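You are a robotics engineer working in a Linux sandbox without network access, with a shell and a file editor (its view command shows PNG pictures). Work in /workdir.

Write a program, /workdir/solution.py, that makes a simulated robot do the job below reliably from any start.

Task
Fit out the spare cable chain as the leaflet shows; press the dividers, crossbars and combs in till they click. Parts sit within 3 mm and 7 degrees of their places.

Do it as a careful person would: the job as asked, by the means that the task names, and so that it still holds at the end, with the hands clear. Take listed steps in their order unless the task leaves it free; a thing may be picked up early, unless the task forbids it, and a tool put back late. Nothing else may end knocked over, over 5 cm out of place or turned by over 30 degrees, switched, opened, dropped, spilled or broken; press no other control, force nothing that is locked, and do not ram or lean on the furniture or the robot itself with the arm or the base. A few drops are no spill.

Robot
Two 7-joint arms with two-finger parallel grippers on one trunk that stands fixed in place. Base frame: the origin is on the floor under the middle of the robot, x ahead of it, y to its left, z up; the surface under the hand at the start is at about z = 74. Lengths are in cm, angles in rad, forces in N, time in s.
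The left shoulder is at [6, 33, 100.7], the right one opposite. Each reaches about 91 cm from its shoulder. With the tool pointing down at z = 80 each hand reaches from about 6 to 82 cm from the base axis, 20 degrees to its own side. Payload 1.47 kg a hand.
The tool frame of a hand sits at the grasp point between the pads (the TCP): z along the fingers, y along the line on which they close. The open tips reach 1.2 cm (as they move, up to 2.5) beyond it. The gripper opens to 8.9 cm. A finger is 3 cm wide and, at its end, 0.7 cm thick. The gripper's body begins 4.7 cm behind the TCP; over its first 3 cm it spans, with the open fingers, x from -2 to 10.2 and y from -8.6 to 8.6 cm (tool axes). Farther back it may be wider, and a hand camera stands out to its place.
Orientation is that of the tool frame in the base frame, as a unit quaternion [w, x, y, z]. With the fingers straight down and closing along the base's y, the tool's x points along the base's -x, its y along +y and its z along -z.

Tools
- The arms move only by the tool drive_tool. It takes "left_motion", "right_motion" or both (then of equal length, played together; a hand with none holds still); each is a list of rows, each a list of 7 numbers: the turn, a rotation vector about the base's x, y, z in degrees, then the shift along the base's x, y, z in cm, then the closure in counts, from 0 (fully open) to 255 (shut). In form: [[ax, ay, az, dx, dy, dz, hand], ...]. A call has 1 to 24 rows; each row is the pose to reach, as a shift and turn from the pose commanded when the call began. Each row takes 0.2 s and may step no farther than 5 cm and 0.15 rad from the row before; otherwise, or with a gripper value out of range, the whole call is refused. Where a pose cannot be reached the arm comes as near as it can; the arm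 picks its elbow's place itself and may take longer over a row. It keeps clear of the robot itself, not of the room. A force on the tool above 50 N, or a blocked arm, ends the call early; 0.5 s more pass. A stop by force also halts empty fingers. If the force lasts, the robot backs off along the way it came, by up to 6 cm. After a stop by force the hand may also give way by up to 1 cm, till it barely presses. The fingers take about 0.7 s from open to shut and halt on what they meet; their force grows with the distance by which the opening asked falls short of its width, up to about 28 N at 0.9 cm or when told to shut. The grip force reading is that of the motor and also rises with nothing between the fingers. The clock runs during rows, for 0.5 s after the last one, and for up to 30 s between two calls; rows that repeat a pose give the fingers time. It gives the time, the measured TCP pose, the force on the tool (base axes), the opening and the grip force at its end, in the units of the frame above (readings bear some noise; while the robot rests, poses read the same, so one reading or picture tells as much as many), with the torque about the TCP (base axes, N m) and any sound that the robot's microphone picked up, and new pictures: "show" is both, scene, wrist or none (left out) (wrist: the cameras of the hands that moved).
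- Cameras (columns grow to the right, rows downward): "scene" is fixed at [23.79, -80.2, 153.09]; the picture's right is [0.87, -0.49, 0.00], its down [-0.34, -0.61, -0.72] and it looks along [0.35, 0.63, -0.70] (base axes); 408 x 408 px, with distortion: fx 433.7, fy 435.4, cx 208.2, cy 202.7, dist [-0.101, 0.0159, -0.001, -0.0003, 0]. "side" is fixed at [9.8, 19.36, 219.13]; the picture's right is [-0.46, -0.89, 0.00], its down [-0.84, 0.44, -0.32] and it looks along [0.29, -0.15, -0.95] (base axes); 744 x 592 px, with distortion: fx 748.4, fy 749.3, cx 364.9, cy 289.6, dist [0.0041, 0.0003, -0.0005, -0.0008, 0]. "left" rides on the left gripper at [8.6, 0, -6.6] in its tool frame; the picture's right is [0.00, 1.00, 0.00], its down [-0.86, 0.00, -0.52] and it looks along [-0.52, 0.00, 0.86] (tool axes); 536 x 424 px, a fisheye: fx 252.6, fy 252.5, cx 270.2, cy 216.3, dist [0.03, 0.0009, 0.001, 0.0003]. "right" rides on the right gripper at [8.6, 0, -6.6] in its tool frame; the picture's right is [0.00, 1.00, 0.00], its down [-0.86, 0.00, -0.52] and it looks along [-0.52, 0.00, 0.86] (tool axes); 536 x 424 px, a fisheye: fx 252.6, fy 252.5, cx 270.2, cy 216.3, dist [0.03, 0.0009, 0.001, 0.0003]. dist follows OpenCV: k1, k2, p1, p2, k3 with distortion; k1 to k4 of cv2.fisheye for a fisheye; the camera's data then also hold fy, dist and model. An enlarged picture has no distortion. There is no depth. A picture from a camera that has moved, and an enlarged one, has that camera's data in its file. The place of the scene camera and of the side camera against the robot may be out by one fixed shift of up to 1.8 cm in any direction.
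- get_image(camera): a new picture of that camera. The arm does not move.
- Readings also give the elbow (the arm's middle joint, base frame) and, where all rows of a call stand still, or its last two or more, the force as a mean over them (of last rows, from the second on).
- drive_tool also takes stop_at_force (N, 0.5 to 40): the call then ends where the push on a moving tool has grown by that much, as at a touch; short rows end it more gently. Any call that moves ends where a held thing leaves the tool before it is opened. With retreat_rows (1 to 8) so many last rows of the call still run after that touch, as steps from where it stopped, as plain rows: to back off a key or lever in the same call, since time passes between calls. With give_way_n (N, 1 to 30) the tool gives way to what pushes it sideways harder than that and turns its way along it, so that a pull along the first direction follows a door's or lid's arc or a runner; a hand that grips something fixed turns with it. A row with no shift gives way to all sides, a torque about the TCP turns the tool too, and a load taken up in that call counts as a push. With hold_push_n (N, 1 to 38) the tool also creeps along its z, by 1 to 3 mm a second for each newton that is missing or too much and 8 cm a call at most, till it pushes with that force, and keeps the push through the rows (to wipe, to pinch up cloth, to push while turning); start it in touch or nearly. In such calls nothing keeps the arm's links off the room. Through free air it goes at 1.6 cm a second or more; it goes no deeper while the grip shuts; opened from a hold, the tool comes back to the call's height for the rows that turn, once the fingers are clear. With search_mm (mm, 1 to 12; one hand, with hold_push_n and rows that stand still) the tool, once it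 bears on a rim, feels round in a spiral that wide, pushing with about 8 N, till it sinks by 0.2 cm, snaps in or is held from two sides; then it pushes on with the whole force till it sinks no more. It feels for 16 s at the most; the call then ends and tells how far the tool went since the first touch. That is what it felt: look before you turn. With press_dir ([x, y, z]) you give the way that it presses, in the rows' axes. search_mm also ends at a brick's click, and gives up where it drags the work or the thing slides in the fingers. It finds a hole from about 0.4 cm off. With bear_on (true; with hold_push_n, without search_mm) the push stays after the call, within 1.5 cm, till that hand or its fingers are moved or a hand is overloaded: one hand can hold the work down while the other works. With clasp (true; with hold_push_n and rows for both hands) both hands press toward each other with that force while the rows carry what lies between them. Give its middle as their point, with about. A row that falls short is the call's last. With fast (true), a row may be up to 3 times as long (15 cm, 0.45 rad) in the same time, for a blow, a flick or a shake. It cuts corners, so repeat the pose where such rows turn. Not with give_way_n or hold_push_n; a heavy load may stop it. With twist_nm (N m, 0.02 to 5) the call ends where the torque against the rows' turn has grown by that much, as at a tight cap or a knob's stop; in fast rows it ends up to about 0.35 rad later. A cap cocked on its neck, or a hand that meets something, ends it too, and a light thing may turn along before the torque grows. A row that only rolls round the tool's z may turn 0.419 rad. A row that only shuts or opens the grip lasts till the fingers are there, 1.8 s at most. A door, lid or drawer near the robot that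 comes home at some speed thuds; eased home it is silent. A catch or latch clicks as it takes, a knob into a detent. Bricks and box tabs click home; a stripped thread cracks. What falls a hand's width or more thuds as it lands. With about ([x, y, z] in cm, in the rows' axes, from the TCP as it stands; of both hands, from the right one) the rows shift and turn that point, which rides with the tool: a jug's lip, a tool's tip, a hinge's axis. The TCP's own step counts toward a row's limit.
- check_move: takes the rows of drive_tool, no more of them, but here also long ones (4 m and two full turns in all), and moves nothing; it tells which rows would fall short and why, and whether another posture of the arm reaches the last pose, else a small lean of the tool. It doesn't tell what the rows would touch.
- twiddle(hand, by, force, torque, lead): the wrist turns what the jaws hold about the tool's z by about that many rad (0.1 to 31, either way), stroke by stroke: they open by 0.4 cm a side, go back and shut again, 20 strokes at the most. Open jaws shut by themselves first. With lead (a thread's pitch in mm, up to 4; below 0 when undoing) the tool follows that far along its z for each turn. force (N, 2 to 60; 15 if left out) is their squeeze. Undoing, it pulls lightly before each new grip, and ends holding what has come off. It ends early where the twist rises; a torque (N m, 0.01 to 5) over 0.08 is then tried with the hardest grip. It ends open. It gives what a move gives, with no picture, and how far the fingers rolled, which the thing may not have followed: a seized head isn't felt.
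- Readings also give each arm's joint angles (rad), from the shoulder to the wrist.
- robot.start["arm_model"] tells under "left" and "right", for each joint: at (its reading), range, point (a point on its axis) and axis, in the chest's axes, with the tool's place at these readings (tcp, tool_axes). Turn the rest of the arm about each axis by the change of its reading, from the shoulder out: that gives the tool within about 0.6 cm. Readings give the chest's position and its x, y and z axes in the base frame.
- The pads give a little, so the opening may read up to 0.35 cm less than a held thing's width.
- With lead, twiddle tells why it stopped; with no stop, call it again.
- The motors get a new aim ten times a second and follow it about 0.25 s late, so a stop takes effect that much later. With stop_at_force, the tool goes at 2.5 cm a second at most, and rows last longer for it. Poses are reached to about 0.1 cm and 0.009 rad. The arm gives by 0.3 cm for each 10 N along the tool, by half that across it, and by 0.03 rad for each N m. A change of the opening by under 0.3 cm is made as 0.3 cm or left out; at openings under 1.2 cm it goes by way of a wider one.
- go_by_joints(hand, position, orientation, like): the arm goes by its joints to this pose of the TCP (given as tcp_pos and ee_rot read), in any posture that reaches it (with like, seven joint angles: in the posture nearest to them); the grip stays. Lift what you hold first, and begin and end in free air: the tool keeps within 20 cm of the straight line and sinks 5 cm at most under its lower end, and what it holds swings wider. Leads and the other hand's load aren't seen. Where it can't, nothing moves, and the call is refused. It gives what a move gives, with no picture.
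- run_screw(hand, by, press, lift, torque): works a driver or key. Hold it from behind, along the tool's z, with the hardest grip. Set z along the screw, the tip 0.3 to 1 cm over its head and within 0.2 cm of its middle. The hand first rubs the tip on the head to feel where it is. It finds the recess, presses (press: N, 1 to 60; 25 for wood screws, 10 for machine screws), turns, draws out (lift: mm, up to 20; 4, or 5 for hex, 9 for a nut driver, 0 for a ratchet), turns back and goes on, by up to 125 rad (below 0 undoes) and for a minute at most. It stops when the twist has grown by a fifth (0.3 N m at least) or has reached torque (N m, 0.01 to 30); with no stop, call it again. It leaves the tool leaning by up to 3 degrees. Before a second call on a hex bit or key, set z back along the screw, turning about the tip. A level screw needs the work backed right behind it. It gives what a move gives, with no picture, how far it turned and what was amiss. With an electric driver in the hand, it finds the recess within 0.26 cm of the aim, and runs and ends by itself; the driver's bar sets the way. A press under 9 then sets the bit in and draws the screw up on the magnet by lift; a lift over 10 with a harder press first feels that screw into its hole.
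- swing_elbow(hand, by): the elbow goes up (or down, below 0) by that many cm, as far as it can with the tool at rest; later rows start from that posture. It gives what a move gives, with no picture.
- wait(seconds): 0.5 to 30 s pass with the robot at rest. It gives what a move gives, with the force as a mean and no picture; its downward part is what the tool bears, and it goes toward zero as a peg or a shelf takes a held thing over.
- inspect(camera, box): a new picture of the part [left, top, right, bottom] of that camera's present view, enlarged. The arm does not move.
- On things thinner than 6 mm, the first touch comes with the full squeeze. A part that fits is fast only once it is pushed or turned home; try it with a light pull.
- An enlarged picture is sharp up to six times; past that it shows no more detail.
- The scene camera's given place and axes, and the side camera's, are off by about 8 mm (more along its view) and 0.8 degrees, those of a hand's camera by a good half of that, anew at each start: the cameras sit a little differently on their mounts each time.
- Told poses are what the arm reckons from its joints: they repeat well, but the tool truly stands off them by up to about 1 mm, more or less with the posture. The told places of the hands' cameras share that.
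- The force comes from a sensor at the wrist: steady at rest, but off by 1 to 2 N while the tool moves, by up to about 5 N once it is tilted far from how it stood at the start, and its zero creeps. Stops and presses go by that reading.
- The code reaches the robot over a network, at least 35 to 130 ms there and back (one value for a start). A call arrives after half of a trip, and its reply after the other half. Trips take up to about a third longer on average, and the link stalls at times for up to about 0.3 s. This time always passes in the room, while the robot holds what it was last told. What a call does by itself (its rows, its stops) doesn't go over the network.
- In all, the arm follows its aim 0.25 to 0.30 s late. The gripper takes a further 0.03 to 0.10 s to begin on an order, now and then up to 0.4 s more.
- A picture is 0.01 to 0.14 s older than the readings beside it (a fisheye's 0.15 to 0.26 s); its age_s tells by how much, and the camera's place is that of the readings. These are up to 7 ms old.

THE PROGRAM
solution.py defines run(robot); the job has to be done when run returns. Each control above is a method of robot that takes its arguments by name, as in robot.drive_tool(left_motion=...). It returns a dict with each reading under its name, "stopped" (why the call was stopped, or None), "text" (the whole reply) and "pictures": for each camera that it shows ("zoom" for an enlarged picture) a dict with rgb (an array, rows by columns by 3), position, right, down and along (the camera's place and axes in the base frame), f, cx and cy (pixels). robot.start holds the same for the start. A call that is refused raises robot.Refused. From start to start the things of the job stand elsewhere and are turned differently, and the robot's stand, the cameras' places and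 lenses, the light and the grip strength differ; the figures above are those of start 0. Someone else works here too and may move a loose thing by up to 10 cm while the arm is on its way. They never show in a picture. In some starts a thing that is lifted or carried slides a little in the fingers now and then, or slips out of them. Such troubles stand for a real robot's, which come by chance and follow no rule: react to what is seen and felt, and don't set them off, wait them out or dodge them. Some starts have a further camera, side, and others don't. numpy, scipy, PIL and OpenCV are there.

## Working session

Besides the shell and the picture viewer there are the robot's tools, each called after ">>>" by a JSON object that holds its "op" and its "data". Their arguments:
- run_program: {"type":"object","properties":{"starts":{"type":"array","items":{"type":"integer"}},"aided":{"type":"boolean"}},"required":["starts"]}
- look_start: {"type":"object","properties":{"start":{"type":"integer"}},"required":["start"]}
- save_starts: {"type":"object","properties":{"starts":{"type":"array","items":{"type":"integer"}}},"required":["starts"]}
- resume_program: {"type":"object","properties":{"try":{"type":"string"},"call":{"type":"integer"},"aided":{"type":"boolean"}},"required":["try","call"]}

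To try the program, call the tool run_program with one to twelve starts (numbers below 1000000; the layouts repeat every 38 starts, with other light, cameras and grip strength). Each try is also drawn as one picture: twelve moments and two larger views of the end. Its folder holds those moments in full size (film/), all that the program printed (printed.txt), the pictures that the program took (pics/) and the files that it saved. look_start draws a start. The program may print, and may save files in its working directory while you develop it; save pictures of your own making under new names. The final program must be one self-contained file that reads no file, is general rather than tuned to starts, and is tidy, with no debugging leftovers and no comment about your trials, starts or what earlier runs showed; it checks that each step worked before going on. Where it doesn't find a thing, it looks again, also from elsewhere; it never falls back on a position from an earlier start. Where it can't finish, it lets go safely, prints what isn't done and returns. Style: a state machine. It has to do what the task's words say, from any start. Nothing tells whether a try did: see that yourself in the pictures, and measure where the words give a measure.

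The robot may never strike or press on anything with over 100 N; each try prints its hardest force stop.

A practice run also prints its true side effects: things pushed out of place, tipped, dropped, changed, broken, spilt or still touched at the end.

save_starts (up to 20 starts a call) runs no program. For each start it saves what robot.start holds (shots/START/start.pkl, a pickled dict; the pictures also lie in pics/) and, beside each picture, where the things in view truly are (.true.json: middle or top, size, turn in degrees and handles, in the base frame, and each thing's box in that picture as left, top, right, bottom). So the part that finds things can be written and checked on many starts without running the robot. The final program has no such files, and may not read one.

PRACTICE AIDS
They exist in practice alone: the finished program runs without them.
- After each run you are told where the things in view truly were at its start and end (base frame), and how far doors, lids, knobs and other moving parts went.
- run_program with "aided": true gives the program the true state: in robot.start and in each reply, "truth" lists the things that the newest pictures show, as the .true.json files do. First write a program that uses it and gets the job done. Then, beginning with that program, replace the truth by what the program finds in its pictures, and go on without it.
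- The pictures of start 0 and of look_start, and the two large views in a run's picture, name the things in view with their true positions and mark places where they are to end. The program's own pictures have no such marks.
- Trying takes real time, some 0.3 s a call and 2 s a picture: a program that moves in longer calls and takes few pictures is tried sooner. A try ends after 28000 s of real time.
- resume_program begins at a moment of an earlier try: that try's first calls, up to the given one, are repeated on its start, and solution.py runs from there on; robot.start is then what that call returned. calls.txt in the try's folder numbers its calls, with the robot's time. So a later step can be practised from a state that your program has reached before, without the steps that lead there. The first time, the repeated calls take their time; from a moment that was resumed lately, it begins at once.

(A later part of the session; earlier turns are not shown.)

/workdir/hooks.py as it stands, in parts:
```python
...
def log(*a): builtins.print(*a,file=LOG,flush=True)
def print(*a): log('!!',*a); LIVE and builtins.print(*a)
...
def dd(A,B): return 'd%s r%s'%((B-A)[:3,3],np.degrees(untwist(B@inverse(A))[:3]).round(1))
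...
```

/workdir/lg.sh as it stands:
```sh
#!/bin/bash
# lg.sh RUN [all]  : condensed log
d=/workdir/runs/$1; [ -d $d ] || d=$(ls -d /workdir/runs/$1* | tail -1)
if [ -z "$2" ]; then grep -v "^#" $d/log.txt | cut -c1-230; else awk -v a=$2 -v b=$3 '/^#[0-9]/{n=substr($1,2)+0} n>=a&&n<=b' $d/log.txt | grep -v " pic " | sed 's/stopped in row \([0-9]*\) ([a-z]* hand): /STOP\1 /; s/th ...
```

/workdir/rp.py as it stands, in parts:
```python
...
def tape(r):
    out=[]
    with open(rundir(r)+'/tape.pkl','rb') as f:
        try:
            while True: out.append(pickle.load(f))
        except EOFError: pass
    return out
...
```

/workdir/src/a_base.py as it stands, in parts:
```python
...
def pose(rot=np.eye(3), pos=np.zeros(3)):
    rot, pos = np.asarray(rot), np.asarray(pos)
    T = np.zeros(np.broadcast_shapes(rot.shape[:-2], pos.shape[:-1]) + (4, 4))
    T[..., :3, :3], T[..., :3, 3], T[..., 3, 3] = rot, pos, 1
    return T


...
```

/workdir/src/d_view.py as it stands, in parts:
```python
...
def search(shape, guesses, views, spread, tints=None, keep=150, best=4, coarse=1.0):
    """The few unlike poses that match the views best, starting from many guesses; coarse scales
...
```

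```bash
cd /workdir && ./lg.sh 039_start111 | awk '/== locate comb/{n++} n>=2' | grep -v "refit_chain\|== decide\|== carry\|== align" | cut -c1-170 | head -130
```

```text
== locate comb call 772 cpu 71 setbacks 0
    relocate True 0.79 d[-0.01  0.03 -0.03] r[-0.2 -0.  -0. ] at [39.95  0.14 74.58] tilt 90  (0.4s)
    pick right pass pinch1 cost 4.1 gap 1.3 tilt 0 bite 0.63 (6.8s)
== pick comb call 780 cpu 78 setbacks 0
    verify 0.91 n302 d[-0.02  0.01 -0.01] r[-0. -0.  0.]  (0.1s)
== measure comb call 790 cpu 78 setbacks 0
    see 0.93 n252 d[-0.01  0.02 -0.01] r[-0.1 -0.1  0.3] hold [3.17 0.01 2.11]  (0.1s)
== hand_over comb call 792 cpu 79 setbacks 0
    see 0.92 n252 d[-0.    0.02 -0.02] r[-0.1 -0.   0.3] hold [3.17 0.01 2.1 ]  (0.2s)
== measure comb call 807 cpu 79 setbacks 0
    see 0.89 n197 d[-0.03  0.   -0.02] r[-0.2  0.  -0.1] hold [-0.48  0.    2.44]  (0.1s)
    see 0.90 n198 d[ 0.02 -0.   -0.09] r[-0.1  0.1  0. ] hold [-0.43 -0.    2.37]  (0.1s)
== insert comb call 818 cpu 80 setbacks 0
== press comb call 821 cpu 80 setbacks 0
== let_go comb call 826 cpu 80 setbacks 0
== check comb call 830 cpu 80 setbacks 0
    verify 0.87 n218 d[-0.13  0.    0.15] r[0.3 0.6 0. ]  (0.1s)
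== push comb call 832 cpu 80 setbacks 0
    verify 0.75 n277 d[0.   0.12 0.  ] r[-0.1 -0.2 -0.2]  (0.1s)
== check comb call 847 cpu 80 setbacks 0
    verify 0.90 n274 d[-0.03  0.06  0.09] r[ 0.6 -0.2  0.2]  (0.1s)
== choose comb call 849 cpu 80 setbacks 0
== revisit crossbar call 849 cpu 80 setbacks 0
    verify 0.92 n207 d[-0.05  0.08 -0.04] r[0.6 0.3 0.3]  (0.0s)
== push crossbar call 856 cpu 81 setbacks 0
    verify 0.88 n224 d[-0.07  0.13 -0.07] r[-0.1 -0.1  0.2]  (0.1s)
== check crossbar call 873 cpu 81 setbacks 0
    verify 0.85 n223 d[-0.01  0.06 -0.01] r[-0.1 -0.1  0.3]  (0.1s)
== choose crossbar call 875 cpu 81 setbacks 0
== locate comb call 875 cpu 81 setbacks 0
    relocate True 0.83 d[0.08 0.06 0.  ] r[ 0.1 -0.   0.3] at [71.48 11.71 74.6 ] tilt 90  (0.7s)
    pick None (0.0s)
    nudge ('cost 32.7', 'left', array([0.6, 2.4]), 'tilt 2', 'moves', array([-0.1,  1.7]), 'turn 1') (1.1s)
== nudge comb call 883 cpu 83 setbacks 0
    verify 0.87 n269 d[-0.06 -0.07 -0.06] r[ 0.4  0.1 -0.4]  (0.0s)
== locate comb call 895 cpu 83 setbacks 0.5
    relocate True 0.83 d[0.   0.01 0.  ] r[-0.  -0.   4.7] at [71.42 13.6  74.6 ] tilt 90  (0.6s)
    pick None (0.0s)
    nudge ('cost 32.6', 'left', array([ 0., -3.]), 'tilt 13', 'moves', array([-0.2, -2.3]), 'turn 2') (1.0s)
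== nudge comb call 903 cpu 85 setbacks 0.5
    verify 0.87 n277 d[-0.01  0.06 -0.06] r[-0.4  0.1  0.3]  (0.0s)
== locate comb call 917 cpu 85 setbacks 1.0
    relocate True 0.82 d[ 0.13 -0.02 -0.01] r[-0.  -0.  -3.5] at [71.27 11.02 74.59] tilt 90  (0.6s)
    pick None (0.0s)
    nudge ('cost 33.9', 'left', array([0., 2.]), 'tilt 0', 'moves', array([-0. ,  1.5]), 'turn 9') (1.0s)
== nudge comb call 925 cpu 87 setbacks 1.0
    verify 0.88 n284 d[0.03 0.   0.  ] r[0.3 0.3 0.1]  (0.0s)
!! nudge: the fingers met something beside the comb
== recover comb call 932 cpu 87 setbacks 2.0
== locate comb call 935 cpu 87 setbacks 2.0
    relocate True 0.82 d[ 0.01 -0.01  0.01] r[ 0.1  0.  -0.1] at [71.27 11.01 74.6 ] tilt 90  (0.7s)
    pick None (0.0s)
    nudge ('cost 31.6', 'left', array([0., 4.]), 'tilt 4', 'moves', array([0.1, 3.5]), 'turn 1') (0.9s)
== nudge comb call 942 cpu 89 setbacks 2.0
    verify 0.85 n299 d[ 0.07 -0.01 -0.05] r[0.5 0.2 0.3]  (0.1s)
== locate comb call 954 cpu 89 setbacks 2.5
    relocate True 0.80 d[-0.32  0.    0.01] r[-0.1 -0.   5.3] at [71.11 14.75 74.61] tilt 90  (0.9s)
    pick None (0.0s)
    nudge ('cost 31.6', 'left', array([-0.6, -2.4]), 'tilt 5', 'moves', array([-0. , -1.9]), 'turn 1') (1.0s)
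== nudge comb call 962 cpu 91 setbacks 2.5
    verify 0.85 n253 d[-0.04 -0.    0.  ] r[-0.2  0.1 -0.4]  (0.1s)
!! nudge: the fingers met something beside the comb
== recover comb call 970 cpu 91 setbacks 3.5
== choose comb call 972 cpu 91 setbacks 3.5
== locate comb call 972 cpu 91 setbacks 3.5
    relocate True 0.84 d[ 0.05  0.03 -0.  ] r[ 0.  -0.  -0.7] at [71.15 14.78 74.6 ] tilt 90  (0.5s)
    pick None (0.0s)
    nudge ('cost 5.4', 'left', array([ 0., 12.]), 'tilt 23', 'moves', array([ 0.2, 11.3]), 'turn 4') (1.1s)
== nudge comb call 979 cpu 93 setbacks 3.5
    verify 0.89 n276 d[-0.02 -0.01 -0.06] r[0.6 0.3 0. ]  (0.0s)
== locate comb call 992 cpu 94 setbacks 4.0
    relocate True 0.87 d[-0.4  -0.04  0.  ] r[-0.   0.   8.7] at [70.94 26.38 74.6 ] tilt 90  (0.7s)
    pick left pass pinch1 cost 4.1 gap 1.3 tilt 0 bite 0.63 (1.8s)
== pick comb call 1000 cpu 96 setbacks 4.0
    verify 0.88 n308 d[0.05 0.   0.05] r[ 0.2 -0.1 -0.1]  (0.0s)
== measure comb call 1010 cpu 96 setbacks 4.0
    see 0.91 n267 d[-0.01 -0.05  0.08] r[-0.1  0.  -0.3] hold [ 3.09 -0.01  2.15]  (0.1s)
== hand_over comb call 1012 cpu 97 setbacks 4.0
    see 0.89 n263 d[-0.01 -0.04  0.08] r[-0.1  0.  -0.2] hold [ 3.09 -0.01  2.15]  (0.1s)
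== measure comb call 1027 cpu 97 setbacks 4.0
    see 0.89 n170 d[0.02 0.01 0.02] r[-0.2  0.   0.1] hold [-0.43  0.01  2.03]  (0.1s)
    see 0.91 n170 d[ 0.04 -0.    0.02] r[ 0.  -0.1 -0. ] hold [-0.41 -0.    2.03]  (0.1s)
== insert comb call 1038 cpu 98 setbacks 4.0
== press comb call 1041 cpu 98 setbacks 4.0
== let_go comb call 1048 cpu 98 setbacks 4.0
== check comb call 1052 cpu 98 setbacks 4.0
    verify 0.49 n215 d[ 0.01  0.08 -0.01] r[ 0.9  0.1 -0.2]  (0.1s)
    verify 0.29 n286 d[ 0.04  0.16 -0.06] r[-0.3 -0.2 -0.3]  (0.0s)
    verify 0.25 n290 d[ 0.07 -0.07 -0.  ] r[0.1 0.  0.3]  (0.0s)
!! check: the comb is not in its place
== recover comb call 1062 cpu 98 setbacks 5.0
== locate comb call 1062 cpu 98 setbacks 5.0
    relocate True 0.91 d[ 0.23  2.46 -0.96] r[  1.1 143.3 108. ] at [ 61.72 -11.24  75.48] tilt 106  (1.5s)
== locate comb call 1069 cpu 100 setbacks 5.25
    relocate True 0.89 d[-0.02 -0.01 -0.01] r[ 0.  0. -0.] at [ 61.71 -11.25  75.47] tilt 106  (0.7s)
    pick None (0.0s)
    nudge ('cost 34.0', 'right', array([0.6, 1.1]), 'tilt 7', 'moves', array([0.3, 0.5]), 'turn 1') (1.3s)
== nudge comb call 1077 cpu 102 setbacks 5.25
    verify 0.90 n286 d[ 0.   -0.01  0.  ] r[-0.2 -0.1  0.1]  (0.0s)
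== locate comb call 1088 cpu 103 setbacks 5.75
    relocate True 0.88 d[-0.11  0.02 -0.16] r[1.5 0.  1.5] at [ 61.78 -10.91  75.44] tilt 104  (0.7s)
    pick None (0.0s)
    nudge ('cost 134.0', 'left', array([-0.7,  0.7]), 'tilt 10', 'moves', array([0., 0.]), 'turn 0') (1.1s)
== nudge comb call 1096 cpu 105 setbacks 5.75
    verify 0.87 n265 d[0.07 0.06 0.  ] r[-0.1  0.2  0.1]  (0.1s)
== locate comb call 1109 cpu 105 setbacks 6.25
    relocate True 0.88 d[-0.17  0.04 -0.03] r[ 0.1 -0.   0.1] at [ 61.61 -10.88  75.41] tilt 104  (0.7s)
    pick None (0.0s)
    nudge ('cost 133.9', 'right', array([-0.7,  0.7]), 'tilt 4', 'moves', array([-0.,  0.]), 'turn 1') (1.2s)
== nudge comb call 1119 cpu 107 setbacks 6.25
    verify 0.91 n203 d[-0.03  0.01 -0.  ] r[-0.3  0.1 -0.1]  (0.0s)
== locate comb call 1130 cpu 107 setbacks 6.75
    relocate True 0.87 d[-0.13 -0.04  0.02] r[-0.  -0.  -0.5] at [ 61.46 -10.89  75.43] tilt 104  (0.6s)
    pick None (0.0s)
    nudge ('cost 35.2', 'left', array([ 0.6, -2.4]), 'tilt 29', 'moves', array([-0.3, -1. ]), 'turn 5') (1.1s)
== nudge comb call 1138 cpu 109 setbacks 6.75
    verify 0.87 n276 d[0.07 0.04 0.01] r[ 0.1 -0.1 -0. ]  (0.1s)
== locate comb call 1150 cpu 109 setbacks 7.25
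    relocate True 0.89 d[ 0.12  0.11 -0.07] r[-0.1  0.   1. ] at [ 61.52 -11.    75.42] tilt 104  (0.7s)
    pick None (0.0s)
    nudge ('cost 139.5', 'right', array([1.5, 0.9]), 'tilt 3', 'moves', array([0.1, 0.4]), 'turn 0') (1.1s)
== nudge comb call 1159 cpu 111 setbacks 7.25
    verify 0.90 n255 d[0.01 0.04 0.  ] r[-0.1  0.1 -0.1]  (0.1s)
== locate comb call 1171 cpu 112 setbacks 7.75
    relocate True 0.87 d[ 0.26 -0.2  -0.19] r[0.1 0.  0. ] at [ 61.83 -10.9   75.43] tilt 104  (0.6s)
    pick None (0.0s)
    nudge ('cost 138.5', 'right', array([1.7, 0.5]), 'tilt 49', 'moves', array([0.1, 0.1]), 'turn 1') (1.2s)
== nudge comb call 1180 cpu 114 setbacks 7.75
    verify None (0.0s)
== locate comb call 1191 cpu 114 setbacks 8.25
```

View /workdir/runs/039_start111/film.png

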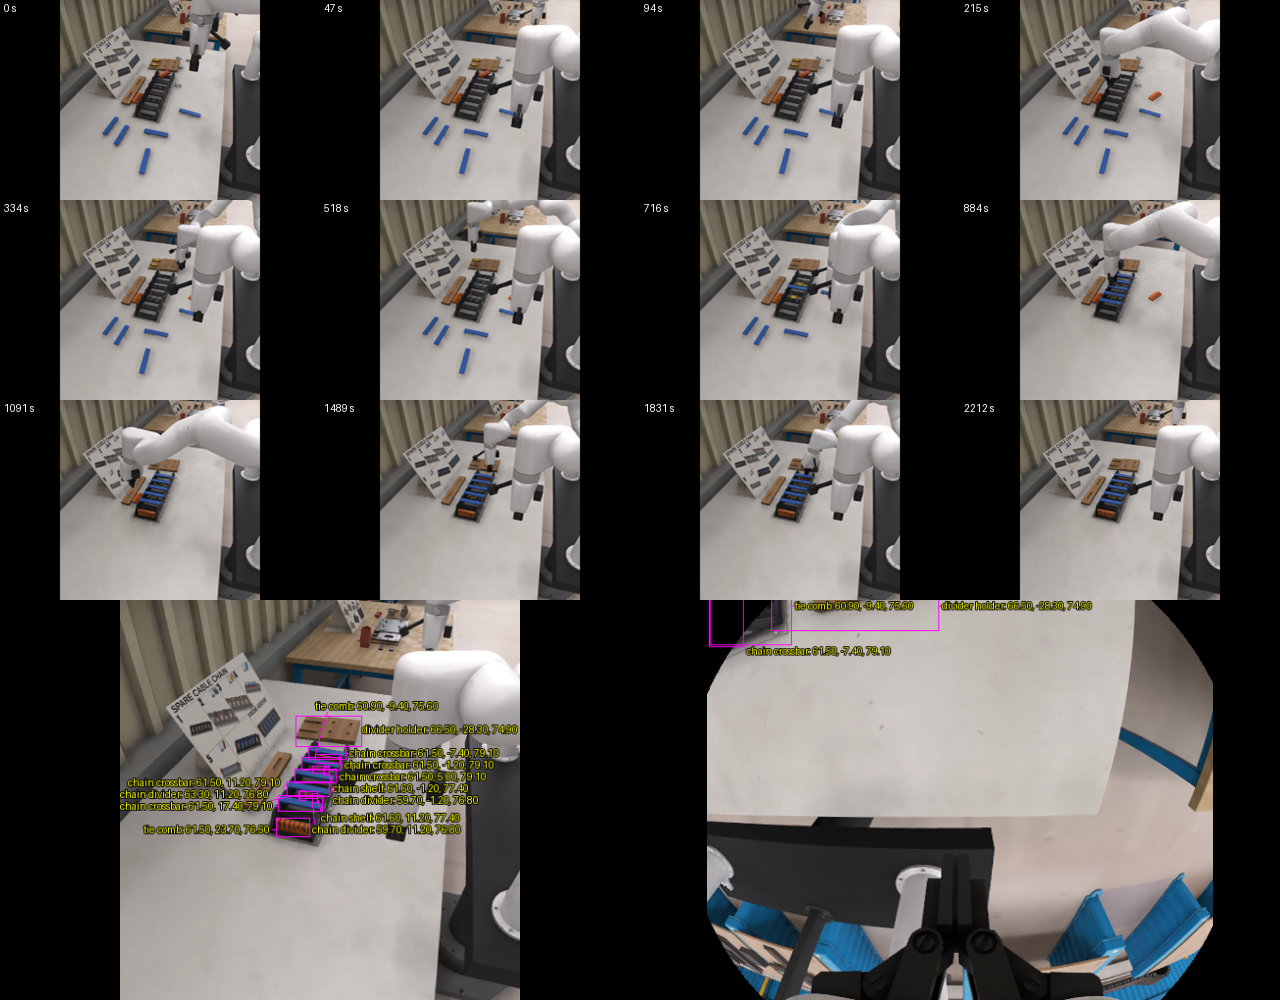

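```bash
cd /workdir && ./lg.sh 039_start111 1036 1053; echo; ./lg.sh 039_start111 816 832
```

```text
#1036 1310 drive r 2  [62.46, -13.61, 81.41] F [-0.1, 0.0, -0.4] w 1.2 27.9 
    refit_chain True 0.75 n272 moved [-0.05 -0.01 -0.02] now [61.5   5.08 73.99] r[-0. -0. -0.] (0.1s)
== insert comb call 1038 cpu 98 setbacks 4.0
#1039 1313 drive r 1  [62.47, -13.63, 79.37] F [-0.1, 0.1, -0.4] w 1.2 27.8 
#1040 1316 drive r 11 {sf: 5} [62.48, -13.66, 78.82] F [-0.5, 0.2, -0.5] w 1.2 27.8 STOP9 force
#1041 1333 drive r 1 {'hold_push_n': 8, 'search_mm': 5, 'press_dir': [0, 0, -1]} [62.43, -13.84, 78.45] F [1.2, 14.7, 5.0] w 1.27 27.9  the right tool went since the first touch: [-0.05, -0.17, -0.01]
== press comb call 1041 cpu 98 setbacks 4.0
#1042 1334 drive r 1  [62.44, -13.81, 78.46] F [3.5, 5.0, 3.9] w 1.27 27.3 
#1043 1335 drive r 1  [62.42, -13.8, 78.45] F [3.6, 1.5, 10.2] w 1.27 28.0 
#1044 1336 drive r 1  [62.43, -13.78, 78.44] F [4.5, 1.8, 13.0] w 1.27 28.0 
#1045 1337 drive r 1  [62.44, -13.78, 78.43] F [2.8, 1.1, 19.3] w 1.27 28.0 
#1046 1338 drive r 1  [62.43, -13.79, 78.43] F [4.7, 1.3, 22.6] w 1.27 27.8 
#1047 1338 drive r 1  [62.45, -13.74, 78.32] F [5.7, 2.3, 26.2] w 1.25 28.1  heard: snap
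#1048 1339 drive r 1  [62.43, -13.77, 78.31] F [-2.1, 15.3, 12.0] w 1.35 28.0 
== let_go comb call 1048 cpu 98 setbacks 4.0
#1049 1340 drive r 2  [62.51, -14.26, 77.95] F [-2.1, 11.3, 7.1] w 2.15 6.6  heard: pop
#1050 1342 drive r 3  [63.06, -14.97, 80.06] F [0.1, 0.4, -0.3] w 1.95 0.0 
#1051 1343 drive r 2  [63.08, -13.77, 80.74] F [-0.1, 0.4, -0.1] w 1.95 0.1 
#1052 1344 drive r 2  [63.05, -13.81, 85.71] F [-0.1, 0.2, -0.5] w 1.95 0.2 
== check comb call 1052 cpu 98 setbacks 4.0

#816 1014 drive l 2  [62.12, 23.76, 81.95] F [0.3, -0.3, 1.1] w 1.2 27.9 
    refit_chain True 0.78 n263 moved [-0.02  0.02 -0.01] now [61.6   5.02 73.98] r[-0. -0. -0.] (0.1s)
== insert comb call 818 cpu 80 setbacks 0
#819 1016 drive l 1  [62.07, 23.78, 79.87] F [0.0, -0.4, 0.8] w 1.2 27.8 
#820 1018 drive l 11 {sf: 5} [62.03, 23.7, 79.41] F [-0.4, -0.4, 1.0] w 1.2 27.7 STOP7 force
#821 1036 drive l 1 {'hold_push_n': 8, 'search_mm': 5, 'press_dir': [0, 0, -1]} [62.04, 23.64, 78.99] F [-1.3, 10.3, 7.7] w 1.2 28.6  the left tool went since the first touch: [0.01, -0.09, -0.41]
== press comb call 821 cpu 80 setbacks 0
#822 1036 drive l 1  [62.0, 23.7, 78.99] F [-0.3, 1.3, 7.5] w 1.2 28.3 
#823 1037 drive l 1  [62.0, 23.71, 78.98] F [-0.6, 0.4, 12.4] w 1.2 27.7 
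#824 1038 drive l 1  [61.96, 23.71, 78.97] F [3.2, -0.8, 14.6] w 1.2 27.9 
#825 1039 drive l 1  [61.99, 23.76, 78.87] F [4.8, 0.3, 18.1] w 1.2 27.9  heard: snap
#826 1040 drive l 1  [62.0, 23.74, 78.86] F [-7.4, 12.3, 15.2] w 1.2 27.6 
== let_go comb call 826 cpu 80 setbacks 0
#827 1042 drive l 2  [61.99, 23.75, 78.86] F [-0.1, -0.2, 1.0] w 1.85 0.0 
#828 1043 drive l 3  [61.83, 22.87, 80.53] F [-1.0, 2.6, 0.1] w 1.93 1.6  heard: pop
#829 1044 drive l 2  [62.1, 23.56, 81.52] F [0.1, -0.3, 1.0] w 1.85 0.1 
#830 1045 drive l 2  [61.96, 23.73, 86.34] F [-0.1, -0.2, 0.8] w 1.85 0.2 
== check comb call 830 cpu 80 setbacks 0
    verify 0.87 n218 d[-0.13  0.    0.15] r[0.3 0.6 0. ]  (0.1s)
== push comb call 832 cpu 80 setbacks 0
```

```bash
cd /workdir && cat > t22.py <<'EOF'
exec(open('rp.py').read())
r,h,a,b=sys.argv[1],sys.argv[2],int(sys.argv[3]),int(sys.argv[4]); T0=None
for n,tool,x in tape(r):
    if a<=n<=b and tool!='inspect' and not isinstance(x,str):
        T=pose(Rotation.from_quat(np.roll(x[h+'_ee_rot'],-1)).as_matrix(),x[h+'_tcp_pos']); T0=T if T0 is None else T0
        log(n,tool[:5],x['time_s'],dd(T0,T),'F',x[h+'_force'],'M',x[h+'_moment'],'w',x[h+'_width'],[t for t in x['text'].split('\n') if t and not t.startswith(('left','right','chest','time_s','truth'))])
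log(T0)
EOF
python t22.py 039_111 left 819 830; python t22.py 039_111 right 1039 1052; grep -n "^8[12][0-9]\|^104[0-9]" runs/039_start111/calls.txt | cut -c1-330 | sed -n '8,22p'
```

```text
819 drive 1016.4 d[0. 0. 0.] r[0. 0. 0.] F [0.0, -0.4, 0.8] M [0.04, 0.03, 0.0] w 1.2 []
820 drive 1018.4 d[-0.04 -0.08 -0.46] r[0.  0.1 0. ] F [-0.4, -0.4, 1.0] M [0.04, 0.06, 0.0] w 1.2 ["stopped in row 7 (left hand): the force on the tool changed by as much as was asked; the commanded pose now lies on the row's line, as far along as the tool got"]
821 drive 1035.6 d[-0.03 -0.14 -0.88] r[1.  0.7 0.1] F [-1.3, 10.3, 7.7] M [0.4, 0.19, -0.18] w 1.2 ['the left tool went since the first touch: [0.01, -0.09, -0.41]']
822 drive 1036.5 d[-0.07 -0.08 -0.88] r[0.7 0.2 0.5] F [-0.3, 1.3, 7.5] M [0.09, 0.05, -0.09] w 1.2 []
823 drive 1037.3 d[-0.07 -0.07 -0.89] r[0.5 0.2 0.5] F [-0.6, 0.4, 12.4] M [0.06, 0.06, -0.03] w 1.2 []
824 drive 1038.2 d[-0.11 -0.07 -0.9 ] r[0.6 0.2 0.5] F [3.2, -0.8, 14.6] M [0.01, -0.05, -0.01] w 1.2 []
825 drive 1039.0 d[-0.08 -0.02 -1.  ] r[0.1 0.3 0.5] F [4.8, 0.3, 18.1] M [-0.23, -0.1, -0.02] w 1.2 ['heard: snap']
826 drive 1039.9 d[-0.07 -0.04 -1.01] r[0.5 0.5 0.8] F [-7.4, 12.3, 15.2] M [-0.1, -0.1, -0.22] w 1.2 []
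827 drive 1041.6 d[-0.08 -0.03 -1.01] r[0.3 0.3 0.7] F [-0.1, -0.2, 1.0] M [0.01, -0.01, -0.01] w 1.85 []
828 drive 1042.8 d[-0.24 -0.91  0.66] r[0.5 1.  0.3] F [-1.0, 2.6, 0.1] M [0.09, 0.04, 0.0] w 1.93 ['heard: pop']
829 drive 1043.9 d[ 0.03 -0.22  1.65] r[0.  0.3 0.3] F [0.1, -0.3, 1.0] M [0.02, 0.03, 0.0] w 1.85 []
830 drive 1045.0 d[-0.11 -0.05  6.47] r[0.1 0.1 0.6] F [-0.1, -0.2, 0.8] M [0.0, -0.01, -0.02] w 1.85 []
[[ 1.   -0.   -0.   62.07]
 [ 0.   -1.    0.01 23.78]
 [-0.   -0.01 -1.   79.87]
 [ 0.    0.    0.    1.  ]]
1039 drive 1313.0 d[0. 0. 0.] r[0. 0. 0.] F [-0.1, 0.1, -0.4] M [0.0, -0.02, 0.04] w 1.2 []
1040 drive 1315.5 d[ 0.01 -0.03 -0.55] r[-0.1  0.1  0. ] F [-0.5, 0.2, -0.5] M [-0.02, 0.02, 0.03] w 1.2 ["stopped in row 9 (right hand): the force on the tool changed by as much as was asked; the commanded pose now lies on the row's line, as far along as the tool got"]
1041 drive 1333.1 d[-0.04 -0.21 -0.92] r[ 1.5 -0.7 -2.2] F [1.2, 14.7, 5.0] M [0.37, -0.02, 0.76] w 1.27 ['the right tool went since the first touch: [-0.05, -0.17, -0.01]']
1042 drive 1334.1 d[-0.03 -0.18 -0.91] r[ 0.9 -0.6 -1.9] F [3.5, 5.0, 3.9] M [0.13, -0.08, 0.56] w 1.27 []
1043 drive 1334.9 d[-0.05 -0.17 -0.92] r[ 0.8 -0.8 -1.8] F [3.6, 1.5, 10.2] M [-0.02, 0.04, 0.66] w 1.27 []
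1044 drive 1335.8 d[-0.04 -0.15 -0.93] r[ 0.6 -0.6 -1.7] F [4.5, 1.8, 13.0] M [-0.06, -0.15, 0.81] w 1.27 []
1045 drive 1336.6 d[-0.03 -0.15 -0.94] r[ 0.6 -0.5 -1.7] F [2.8, 1.1, 19.3] M [-0.07, 0.03, 0.82] w 1.27 []
1046 drive 1337.5 d[-0.04 -0.16 -0.94] r[ 0.7 -0.5 -1.7] F [4.7, 1.3, 22.6] M [-0.02, 0.07, 0.82] w 1.27 []
1047 drive 1338.3 d[-0.02 -0.11 -1.05] r[ 0.5 -0.6 -1.8] F [5.7, 2.3, 26.2] M [-0.23, -0.09, 0.83] w 1.25 ['heard: snap']
1048 drive 1339.2 d[-0.04 -0.14 -1.06] r[ 1.  -1.  -3.2] F [-2.1, 15.3, 12.0] M [-0.24, 0.13, 0.97] w 1.35 []
1049 drive 1340.2 d[ 0.04 -0.63 -1.42] r[ 1.5 -0.9 -4.7] F [-2.1, 11.3, 7.1] M [0.25, -0.02, 0.19] w 2.15 ['heard: pop']
1050 drive 1342.3 d[ 0.59 -1.34  0.69] r[-0.4 -0.2 -2.8] F [0.1, 0.4, -0.3] M [-0.05, 0.01, 0.05] w 1.95 []
1051 drive 1343.4 d[ 0.61 -0.14  1.37] r[ 0.2 -0.7 -1.9] F [-0.1, 0.4, -0.1] M [-0.05, -0.03, 0.04] w 1.95 []
1052 drive 1344.4 d[ 0.58 -0.18  6.34] r[ 0.2 -0.7 -1.9] F [-0.1, 0.2, -0.5] M [-0.02, 0.0, 0.05] w 1.95 []
[[  0.97  -0.    -0.26  62.47]
 [  0.    -1.     0.   -13.63]
 [ -0.26  -0.    -0.97  79.37]
 [  0.     0.     0.     1.  ]]
817:817 1015.3 s wait
818:818 1015.4 s inspect
819:819 1016.4 s drive_tool
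820:820 1018.4 s drive_tool
821:821 1035.6 s drive_tool
822:822 1036.5 s drive_tool
823:823 1037.3 s drive_tool
824:824 1038.2 s drive_tool
825:825 1039.0 s drive_tool
826:826 1039.9 s drive_tool
827:827 1041.6 s drive_tool
828:828 1042.8 s drive_tool
829:829 1043.9 s drive_tool
1040:1040 1315.5 s drive_tool
1041:1041 1333.1 s drive_tool
```

```bash
cd /workdir && cat > t23.py <<'EOF'
import glob,re,sys,collections
cnt=collections.Counter()
for f in sorted(glob.glob('runs/0[2-9]*/log.txt')):
    run=f.split('/')[1]
    if int(run[:3])<int(sys.argv[1]): continue
    L=open(f).read().split('\n')
    for i,l in enumerate(L):
        if l.startswith('== insert'):
            kind=l.split()[2]; cnt[kind]+=1
            j=i+1
            while j<len(L) and not L[j].startswith(('== check','== recover')): j+=1
            blk=L[i:j+1]
            for k,b in enumerate(blk):
                if 'search_mm' in b:
                    cnt[kind,'feel']+=1
                    z=lambda s:float(re.search(r'\[[-\d.]+, [-\d.]+, ([-\d.]+)\] F',s).group(1))
                    prev=[x for x in blk[:k] if x.startswith('#')][-1]; t=lambda s:int(s.split()[1])
                    snap=[x for x in blk[k:] if 'snap' in x]
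                    print(run,b.split()[0],kind[:5],'dt',t(b)-t(prev),'dz %.2f'%(z(b)-z(prev)),'to snap %.2f'%(z(snap[0])-z(b)) if snap else 'NOSNAP',re.search(r'F (\[.*?\])',b).group(1),b.split('touch:')[-1][-22:] if 'touch:' in b else b[-50:],'POP' if any('pop' in x for x in blk) else '',blk[-1].split()[1] if blk[-1] else '')
print(cnt)
EOF
python t23.py 25
```

```text
025_start0 #749 cross dt 7 dz -0.47 to snap -0.11 [-0.9, -0.4, -0.3]  [-0.11, 0.04, -0.4]  check
025_start0 #793 cross dt 3 dz -0.63 to snap -0.13 [0.2, 0.1, 1.5]  [-0.12, -0.06, -0.51]  check
025_start0 #854 cross dt 8 dz -0.41 to snap -0.12 [0.0, -0.6, 1.9]  [0.01, 0.06, -0.01]  check
025_start0 #1000 comb dt 17 dz -0.52 to snap -0.54 [-0.3, -2.4, 8.5]  [-0.49, -0.02, -0.51]  check
025_start0 #1068 comb dt 7 dz -0.58 to snap 0.00 [0.2, -0.7, 1.8] 06, -0.58] heard: snap  check
025_start20 #749 cross dt 7 dz -0.59 to snap -0.14 [0.0, 0.1, 0.0]  [-0.13, 0.11, -0.57]  check
025_start24 #769 comb dt 9 dz -0.44 to snap -0.13 [-0.7, 1.1, 1.6]  [0.2, 0.02, -0.45]  check
025_start24 #852 comb dt 7 dz -0.34 to snap -0.14 [-0.8, 0.8, 1.2]  [-0.12, 0.06, 0.01]  check
025_start34 #592 cross dt 6 dz -0.41 to snap -0.12 [0.2, -0.1, 0.5]  [-0.09, 0.03, 0.0]  check
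025_start34 #634 cross dt 4 dz -0.56 to snap -0.12 [0.0, -0.6, 1.0]  [-0.2, 0.03, -0.52]  check
025_start34 #676 cross dt 7 dz -0.37 to snap -0.14 [-0.1, 0.6, -0.6]  [-0.1, 0.01, 0.02]  check
025_start34 #718 cross dt 7 dz -0.30 to snap -0.14 [-0.2, 0.1, -0.1]  [-0.1, 0.03, 0.02]  check
025_start34 #760 cross dt 11 dz -0.58 to snap 0.00 [0.1, 0.9, -0.3] 01, -0.57] heard: snap  check
025_start34 #816 comb dt 17 dz -0.34 to snap -0.11 [6.6, 1.0, 8.4]  [-0.07, -0.01, 0.01]  check
025_start36 #296 divid dt 7 dz -0.25 to snap -0.17 [0.8, 0.6, 1.1]  [-0.18, -0.14, 0.04]  check
025_start36 #595 cross dt 12 dz -0.68 to snap 0.00 [2.8, 0.3, -2.1] .0, -0.61] heard: snap  check
025_start36 #713 cross dt 8 dz -0.35 to snap -0.14 [1.5, -0.5, -0.5]  [-0.04, 0.07, -0.29]  check
025_start4 #184 divid dt 12 dz -0.56 to snap 0.00 [-0.4, 0.6, 0.3] 13, -0.55] heard: snap  check
025_start4 #594 cross dt 6 dz -0.43 to snap -0.14 [-1.1, 0.5, 1.3]  [-0.03, 0.05, -0.38]  check
025_start4 #637 cross dt 5 dz -0.54 to snap -0.11 [-0.8, -0.3, 1.1]  [-0.07, 0.05, -0.46]  check
025_start4 #739 cross dt 6 dz -0.38 to snap -0.13 [-0.3, 0.5, 1.6]  [-0.05, 0.0, -0.41]  check
026_start1 #354 divid dt 3 dz -0.46 to snap 0.00 [0.6, -0.3, 0.5] 05, -0.47] heard: snap  check
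026_start1 #592 divid dt 17 dz -0.40 to snap -0.10 [-0.6, -0.8, 8.7]  [-0.03, 0.1, -0.37]  check
026_start1 #835 cross dt 6 dz -0.37 to snap -0.15 [-0.3, 0.1, 0.3]  [-0.1, 0.03, 0.02]  check
026_start1 #918 cross dt 7 dz -0.50 to snap -0.13 [-0.6, 0.0, 0.7]  [-0.07, 0.02, -0.46]  check
026_start15 #342 divid dt 6 dz -0.29 to snap -0.15 [0.2, -0.1, 1.0]  [-0.14, -0.1, 0.03]  check
026_start15 #695 cross dt 3 dz -0.57 to snap -0.12 [0.0, 0.3, 0.7]  [-0.08, 0.09, -0.55]  check
026_start15 #755 comb dt 17 dz -0.49 to snap -0.09 [-13.6, 0.6, 13.9]  [-0.1, 0.0, -0.46]  check
026_start18 #325 divid dt 18 dz -0.41 to snap -0.12 [-0.4, -1.2, 7.6]  [0.09, 0.08, -0.06]  check
026_start18 #484 cross dt 7 dz -0.36 to snap -0.15 [0.5, 0.1, 0.5]  [-0.13, 0.05, -0.3]  check
026_start18 #764 comb dt 10 dz -0.55 to snap 0.00 [0.4, 0.4, 0.4] .01, -0.1] heard: snap  check
026_start21 #205 divid dt 7 dz -0.27 to snap -0.15 [1.0, -0.3, 0.5]  [-0.2, 0.06, 0.04]  check
026_start21 #735 cross dt 7 dz -0.65 to snap -0.29 [-0.3, 1.1, 1.4]  [-0.23, -0.15, -0.6] POP check
026_start22 #210 divid dt 17 dz -0.38 to snap -0.10 [-7.6, 4.1, 12.1]  [0.08, 0.05, -0.39]  check
026_start22 #562 cross dt 6 dz -0.33 to snap -0.15 [0.9, 0.5, -0.1]  [-0.09, 0.04, 0.03]  check
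026_start22 #795 comb dt 7 dz -0.26 to snap -0.13 [0.5, 0.8, -0.2]  [-0.13, 0.1, 0.02]  check
026_start25 #524 cross dt 7 dz -0.33 to snap -0.15 [0.4, 0.0, 0.7]  [-0.08, 0.01, 0.02]  check
026_start31 #125 divid dt 17 dz -0.47 to snap -0.11 [-0.6, 1.2, 8.2]  [-0.12, 0.01, -0.49]  check
026_start31 #186 divid dt 7 dz -0.37 to snap -0.16 [0.4, 0.0, 0.3]  [-0.16, 0.07, 0.02]  check
026_start31 #246 divid dt 8 dz -0.46 to snap 0.00 [0.7, -0.2, -0.4] 05, -0.14] heard: snap  check
026_start31 #496 cross dt 7 dz -0.36 to snap -0.14 [0.9, -0.4, -0.6]  [-0.09, 0.02, 0.02]  check
026_start33 #223 divid dt 17 dz -0.52 to snap -0.11 [-4.1, -4.7, 9.2]  [-0.1, -0.07, -0.52]  check
026_start33 #633 cross dt 7 dz -0.35 to snap -0.15 [0.4, -0.1, 1.0]  [-0.09, 0.05, -0.31]  check
026_start5 #485 cross dt 5 dz -0.61 to snap -0.12 [-0.1, -0.1, 0.9]  [-0.23, 0.03, -0.57]  check
026_start5 #571 cross dt 17 dz -0.54 to snap -0.09 [-3.8, 2.6, 8.4]  [-0.05, -0.07, -0.53]  check
026_start5 #777 comb dt 18 dz -0.35 to snap -0.28 [0.3, -1.1, 8.5]  [-0.14, 0.01, -0.05]  check
026_start8 #542 cross dt 8 dz -0.45 to snap -0.15 [-0.1, 0.3, 0.2]  [-0.15, 0.05, -0.45]  check
026_start8 #585 cross dt 9 dz -0.41 to snap -0.13 [0.0, -0.1, 1.0]  [-0.07, 0.06, -0.37]  check
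026_start9 #715 cross dt 3 dz -0.49 to snap -0.10 [-0.4, 0.4, 1.8]  [-0.12, 0.09, -0.49]  check
026_start9 #798 cross dt 8 dz -0.38 to snap -0.16 [0.7, 0.5, 1.3]  [-0.05, 0.04, 0.01]  check
026_start9 #859 cross dt 9 dz -0.36 to snap -0.17 [-1.7, -1.1, 2.4]  [0.06, -0.06, -0.33]  check
026_start9 #1007 comb dt 2 dz -0.54 to snap -0.14 [0.1, -0.7, 0.4]  [-0.14, 0.01, -0.5]  check
028_start11 #124 divid dt 18 dz -0.35 to snap -0.13 [4.5, 5.8, 5.7]  [-0.13, -0.05, -0.02]  check
028_start11 #575 cross dt 3 dz -0.49 to snap 0.00 [-0.2, -0.1, 0.5] 02, -0.43] heard: snap  check
028_start16 #551 cross dt 3 dz -0.58 to snap -0.14 [-0.2, 0.3, 1.4]  [-0.23, -0.03, -0.55]  check
028_start17 #618 cross dt 9 dz -0.41 to snap -0.10 [-0.6, 0.0, -0.1]  [-0.01, 0.05, -0.37]  check
028_start17 #658 cross dt 6 dz -0.61 NOSNAP [0.1, -0.3, -0.3]  [0.4, 0.05, -0.57]  check
028_start17 #707 cross dt 10 dz -0.75 to snap -0.15 [0.3, 0.0, 0.7]  [-0.27, 0.03, -0.71]  check
028_start17 #770 comb dt 9 dz -0.47 to snap -0.13 [0.6, 1.1, 0.8]  [-0.28, -0.08, -0.46]  check
028_start17 #861 comb dt 17 dz -0.35 to snap -0.11 [-0.5, 1.1, 6.5]  [-0.07, -0.09, -0.35]  check
028_start23 #678 cross dt 5 dz -0.54 to snap -0.11 [-0.6, -0.5, 1.3]  [-0.16, -0.12, -0.55]  check
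028_start23 #764 cross dt 2 dz -0.51 to snap 0.00 [-0.8, 0.0, 0.8] 03, -0.43] heard: snap  check
028_start26 #605 cross dt 7 dz -0.41 to snap -0.12 [-0.6, 0.3, 1.7]  [0.06, 0.03, 0.01]  check
028_start26 #649 cross dt 7 dz -0.38 to snap -0.13 [0.7, -0.4, 0.4]  [-0.11, 0.05, -0.34]  check
028_start26 #836 comb dt 12 dz -0.39 to snap -0.12 [0.0, 0.4, 2.1]  [-0.01, 0.04, -0.37]  check
028_start27 #146 divid dt 7 dz -0.27 to snap -0.15 [1.1, 0.0, 1.0]  [-0.2, 0.07, 0.04]  check
028_start27 #555 cross dt 7 dz -0.36 to snap -0.13 [0.8, 0.9, 0.3]  [-0.08, -0.07, 0.01]  check
028_start27 #639 cross dt 8 dz -0.39 to snap -0.16 [0.2, 0.5, 0.5]  [-0.15, 0.09, -0.4]  check
028_start27 #742 comb dt 10 dz -0.50 to snap -0.09 [-0.3, -0.1, 0.5]  [0.12, -0.07, -0.49]  check
028_start28 #666 cross dt 10 dz -0.40 to snap -0.08 [-1.7, 0.5, 1.7]  [0.02, 0.02, -0.36]  check
028_start28 #710 cross dt 7 dz -0.32 to snap -0.18 [0.5, 1.4, 0.0]  [-0.08, -0.06, -0.29]  check
028_start3 #149 divid dt 17 dz -0.34 to snap -0.11 [3.8, 5.3, 8.3]  [-0.12, 0.0, -0.37]  check
028_start3 #209 divid dt 15 dz -0.50 to snap 0.00 [-1.3, -0.3, 0.4] 03, -0.48] heard: snap  check
028_start3 #266 divid dt 13 dz -0.46 to snap 0.00 [1.3, -0.8, 1.3] 05, -0.46] heard: snap  check
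028_start3 #321 divid dt 8 dz -0.24 to snap -0.18 [0.7, -0.5, 0.0]  [-0.21, 0.11, 0.04]  check
028_start3 #515 cross dt 9 dz -0.37 to snap -0.11 [-0.9, -0.4, 1.1]  [0.01, 0.05, -0.33]  check
028_start3 #603 cross dt 7 dz -0.36 to snap -0.13 [-0.6, -0.4, 0.6]  [-0.1, 0.04, 0.02]  check
028_start3 #667 cross dt 17 dz -0.50 to snap -0.09 [-4.1, 0.6, 12.3]  [0.04, 0.03, -0.45]  check
028_start3 #726 comb dt 2 dz -0.51 to snap 0.00 [-0.6, 0.0, 0.4] 04, -0.39] heard: snap  check
028_start30 #148 divid dt 17 dz -0.52 to snap -0.12 [-7.0, -5.8, 9.5]  [-0.02, -0.09, -0.49]  check
028_start30 #338 divid dt 17 dz -0.08 to snap -0.11 [-3.2, 1.4, 5.0]  [0.11, -0.07, -0.05]  check
028_start30 #493 cross dt 8 dz -0.60 to snap -0.12 [-0.5, 0.5, 0.7]  [-0.16, -0.14, -0.56]  check
028_start30 #537 cross dt 7 dz -0.35 to snap -0.13 [-0.9, 0.0, 0.7]  [-0.09, 0.04, 0.01]  check
028_start30 #664 cross dt 17 dz -0.50 to snap -0.12 [-2.2, -1.8, 8.4]  [-0.05, 0.05, -0.49]  check
028_start30 #725 comb dt 13 dz -0.61 to snap 0.00 [2.1, 0.0, -1.6] 08, -0.58] heard: snap  check
028_start30 #785 comb dt 17 dz -0.51 to snap -0.12 [-0.3, 0.2, 9.2]  [0.04, -0.09, -0.53]  check
028_start32 #193 divid dt 8 dz -0.45 to snap 0.00 [0.7, -0.3, 0.6] 08, -0.13] heard: snap  check
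028_start32 #250 divid dt 7 dz -0.20 to snap -0.19 [1.6, 0.1, 0.3]  [-0.22, 0.1, 0.05]  check
028_start32 #747 comb dt 11 dz -0.52 to snap 0.00 [1.3, -0.6, 1.0] 04, -0.49] heard: snap  check
028_start32 #871 comb dt 17 dz -0.41 to snap -0.10 [1.6, 4.5, 1.0]  [-0.03, -0.06, -0.35]  check
028_start6 #243 divid dt 7 dz -0.29 to snap -0.15 [0.9, -0.6, 0.4]  [-0.17, 0.07, 0.06]  check
028_start6 #495 cross dt 9 dz -0.38 to snap -0.13 [0.0, -0.4, 0.7]  [0.0, 0.01, -0.34]  check
029_start49 #263 divid dt 5 dz -0.61 to snap 0.00 [0.0, -0.7, 0.8] 22, -0.59] heard: snap  check
029_start49 #322 divid dt 18 dz -0.51 to snap -0.14 [-1.7, 12.3, 9.0]  [0.11, -0.1, -0.05]  check
029_start64 #120 divid dt 17 dz -0.53 to snap -0.10 [-3.1, -2.3, 12.3]  [-0.08, -0.07, -0.52]  check
029_start68 #151 divid dt 7 dz -0.27 to snap -0.14 [1.3, -0.6, -0.1]  [-0.21, 0.07, 0.05]  check
029_start68 #276 divid dt 17 dz -0.53 to snap -0.12 [3.1, -3.6, 11.9]  [-0.24, -0.24, -0.52]  check
029_start68 #339 divid dt 17 dz -0.39 NOSNAP [1.7, 0.9, 7.2]  [-0.08, 0.08, -0.39]  check
036_start35 #146 divid dt 7 dz -0.28 to snap -0.13 [0.8, 0.4, 0.6]  [-0.16, 0.02, 0.04]  check
036_start37 #349 divid dt 7 dz -0.31 to snap -0.16 [0.9, -0.1, 0.1]  [-0.21, 0.1, 0.03]  check
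036_start37 #696 cross dt 3 dz -0.51 to snap -0.17 [-0.9, 0.6, 1.9]  [-0.06, -0.03, -0.49]  check
036_start37 #1034 cross dt 5 dz -0.70 NOSNAP [-0.4, -0.6, 1.5]  [-0.15, 0.1, -0.7]  check
036_start38 #631 divid dt 8 dz -0.44 to snap 0.00 [0.3, -0.9, 0.8] 11, -0.13] heard: snap  check
036_start38 #1114 cross dt 7 dz -0.54 to snap -0.12 [0.9, -0.8, 0.2]  [-0.13, 0.07, -0.38]  check
036_start38 #1305 comb dt 6 dz -0.26 to snap -0.15 [-0.2, 0.3, -0.5]  [-0.15, -0.09, 0.04]  check
036_start59 #772 cross dt 6 dz -0.31 to snap -0.11 [-0.8, 0.1, 0.9]  [-0.09, -0.04, 0.0]  check
036_start59 #1141 comb dt 17 dz -0.58 to snap -0.07 [-5.2, -7.9, 11.1]  [0.01, -0.06, -0.51]  check
039_start100 #208 divid dt 17 dz -0.38 to snap -0.10 [0.6, 1.1, 5.9]  [-0.12, 0.06, -0.39]  check
039_start100 #269 divid dt 16 dz -0.54 to snap 0.00 [-0.7, 1.9, 0.8] 06, -0.54] heard: snap  check
039_start100 #498 cross dt 4 dz -0.53 to snap -0.15 [-1.6, 1.3, 1.9]  [-0.31, 0.01, -0.53]  check
039_start100 #539 cross dt 7 dz -0.35 to snap -0.17 [-0.9, 0.4, 0.6]  [-0.08, 0.05, 0.01]  check
039_start100 #891 comb dt 9 dz -0.33 to snap -0.11 [0.4, 0.9, 1.4]  [-0.03, 0.02, -0.32]  check
039_start101 #325 divid dt 18 dz -0.51 to snap -0.12 [-2.1, 2.9, 7.1]  [0.0, -0.02, -0.03]  check
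039_start101 #620 cross dt 10 dz -0.47 to snap -0.14 [-0.4, 0.3, 0.3]  [0.02, 0.04, -0.39]  check
039_start101 #798 comb dt 17 dz -0.58 to snap -0.11 [-4.2, -1.8, 8.8]  [0.25, 0.02, -0.55]  check
039_start102 #454 cross dt 17 dz -0.49 to snap -0.12 [-5.2, -7.8, 9.7]  [0.05, 0.04, -0.13] POP recover
039_start102 #497 cross dt 7 dz -0.43 to snap -0.13 [-0.2, 0.0, 0.4]  [-0.06, 0.05, -0.44]  check
039_start102 #538 cross dt 3 dz -0.64 to snap -0.14 [-0.4, 0.2, 1.2]  [-0.13, 0.08, -0.59]  check
039_start102 #582 cross dt 11 dz -0.54 NOSNAP [2.3, 0.7, -0.7]  [0.38, 0.23, -0.54]  check
039_start102 #771 comb dt 8 dz -0.31 to snap -0.17 [0.2, 0.6, 0.5]  [-0.15, -0.1, 0.0]  check
039_start102 #863 comb dt 7 dz -0.28 to snap -0.12 [-0.4, -0.2, 0.4]  [-0.13, 0.06, 0.03]  check
039_start103 #346 divid dt 7 dz -0.26 to snap -0.15 [1.6, -0.5, -0.2]  [-0.18, 0.12, 0.04]  check
039_start103 #596 cross dt 4 dz -0.68 to snap -0.11 [-0.9, 0.0, 1.5]  [-0.03, -0.13, -0.59]  check
039_start104 #152 divid dt 8 dz -0.02 NOSNAP [-2.3, 1.6, 9.7]  [0.72, 0.86, -0.02]  recover
039_start104 #170 divid dt 17 dz -0.40 to snap -0.10 [-5.8, 2.7, 12.2]  [-0.03, 0.09, -0.41]  check
039_start104 #504 divid dt 17 dz -0.46 to snap -0.12 [-3.2, -7.0, 12.5]  [-0.03, -0.18, -0.43]  check
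039_start104 #688 cross dt 17 dz -0.52 to snap -0.37 [7.8, 4.1, 6.1]  [-0.16, -0.16, -0.43]  check
039_start104 #775 cross dt 8 dz -0.41 to snap -0.12 [1.0, -0.7, 2.2]  [-0.11, 0.07, -0.41]  check
039_start104 #978 comb dt 3 dz -0.47 to snap 0.00 [0.7, -0.1, 1.4] 01, -0.47] heard: snap  check
039_start105 #495 cross dt 7 dz -0.34 to snap -0.15 [1.0, 0.5, 0.3]  [-0.07, -0.07, 0.02]  check
039_start106 #272 divid dt 7 dz -0.60 to snap 0.00 [0.5, 1.0, 0.5] 22, -0.58] heard: snap  check
039_start106 #570 cross dt 7 dz -0.36 to snap -0.13 [0.8, 0.6, -0.6]  [-0.1, 0.05, 0.01]  check
039_start106 #655 cross dt 7 dz -0.36 to snap -0.11 [1.1, -0.4, -0.4]  [-0.07, 0.04, -0.01]  check
039_start106 #835 comb dt 7 dz -0.41 to snap -0.13 [1.1, -0.3, -0.3]  [-0.16, 0.04, -0.39]  check
039_start107 #469 cross dt 3 dz -0.65 to snap -0.15 [-0.6, -0.1, 1.4]  [-0.11, 0.1, -0.57]  check
039_start107 #612 cross dt 7 dz -0.44 to snap -0.14 [0.7, -1.0, 0.5]  [-0.12, 0.07, -0.41]  check
039_start108 #123 divid dt 17 dz -0.07 NOSNAP [-3.7, -0.2, 9.6]  [0.1, -0.14, -0.09]  recover
039_start108 #526 cross dt 8 dz -0.47 to snap -0.16 [0.8, -0.5, 0.0]  [-0.19, 0.1, -0.47]  check
039_start108 #606 cross dt 8 dz -0.45 to snap -0.13 [0.2, -0.3, 1.3]  [-0.09, 0.01, -0.41]  check
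039_start108 #647 cross dt 8 dz -0.46 to snap -0.13 [1.0, -1.4, 0.1]  [-0.15, 0.08, -0.46]  check
039_start108 #707 comb dt 7 dz -0.32 to snap -0.11 [0.2, -0.4, 0.2]  [-0.1, 0.11, 0.01]  check
039_start109 #297 divid dt 18 dz -0.06 to snap -0.12 [1.4, 0.2, 4.9]  [-0.09, -0.03, -0.04]  check
039_start109 #632 cross dt 5 dz -0.50 to snap -0.12 [-0.4, -0.4, 1.4]  [-0.06, 0.0, -0.45]  check
039_start109 #673 cross dt 11 dz -0.41 to snap -0.14 [0.2, -0.3, 0.2]  [-0.01, 0.02, -0.01]  check
039_start109 #879 comb dt 12 dz -0.58 to snap 0.00 [1.3, -0.9, 1.6] .05, -0.5] heard: snap  check
039_start110 #624 cross dt 8 dz -0.38 to snap -0.15 [0.5, -0.9, 0.5]  [-0.09, 0.02, -0.36]  check
039_start110 #664 cross dt 6 dz -0.35 to snap -0.13 [-0.3, -0.6, -0.3]  [-0.09, 0.03, 0.03]  check
039_start110 #705 cross dt 17 dz -0.46 to snap -0.17 [5.7, 1.5, 1.4]  [-0.06, 0.01, -0.44]  check
039_start110 #787 cross dt 8 dz -0.46 to snap -0.14 [-1.3, -0.9, 1.5]  [-0.05, 0.06, -0.42]  check
039_start110 #848 comb dt 12 dz -0.55 to snap -0.12 [-0.2, -0.7, 1.1]  [0.18, 0.08, -0.52]  check
039_start111 #259 divid dt 3 dz -0.47 to snap 0.00 [0.6, -0.1, 0.7] .07, -0.5] heard: snap  check
039_start111 #318 divid dt 8 dz -0.26 to snap -0.17 [0.9, 0.0, 0.6]  [-0.24, 0.1, 0.04]  check
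039_start111 #380 divid dt 7 dz -0.50 to snap 0.00 [1.8, 0.6, -1.0] 13, -0.14] heard: snap  check
039_start111 #525 cross dt 7 dz -0.31 to snap -0.13 [1.0, -0.4, 1.5]  [-0.11, 0.03, 0.02]  check
039_start111 #821 comb dt 18 dz -0.42 to snap -0.12 [-1.3, 10.3, 7.7]  [0.01, -0.09, -0.41] POP check
039_start111 #1041 comb dt 17 dz -0.37 to snap -0.13 [1.2, 14.7, 5.0]  [-0.05, -0.17, -0.01] POP check
Counter({'crossbar': 234, 'divider': 214, 'shelf': 99, 'comb': 90, ('crossbar', 'feel'): 79, ('divider', 'feel'): 45, ('comb', 'feel'): 32})
```

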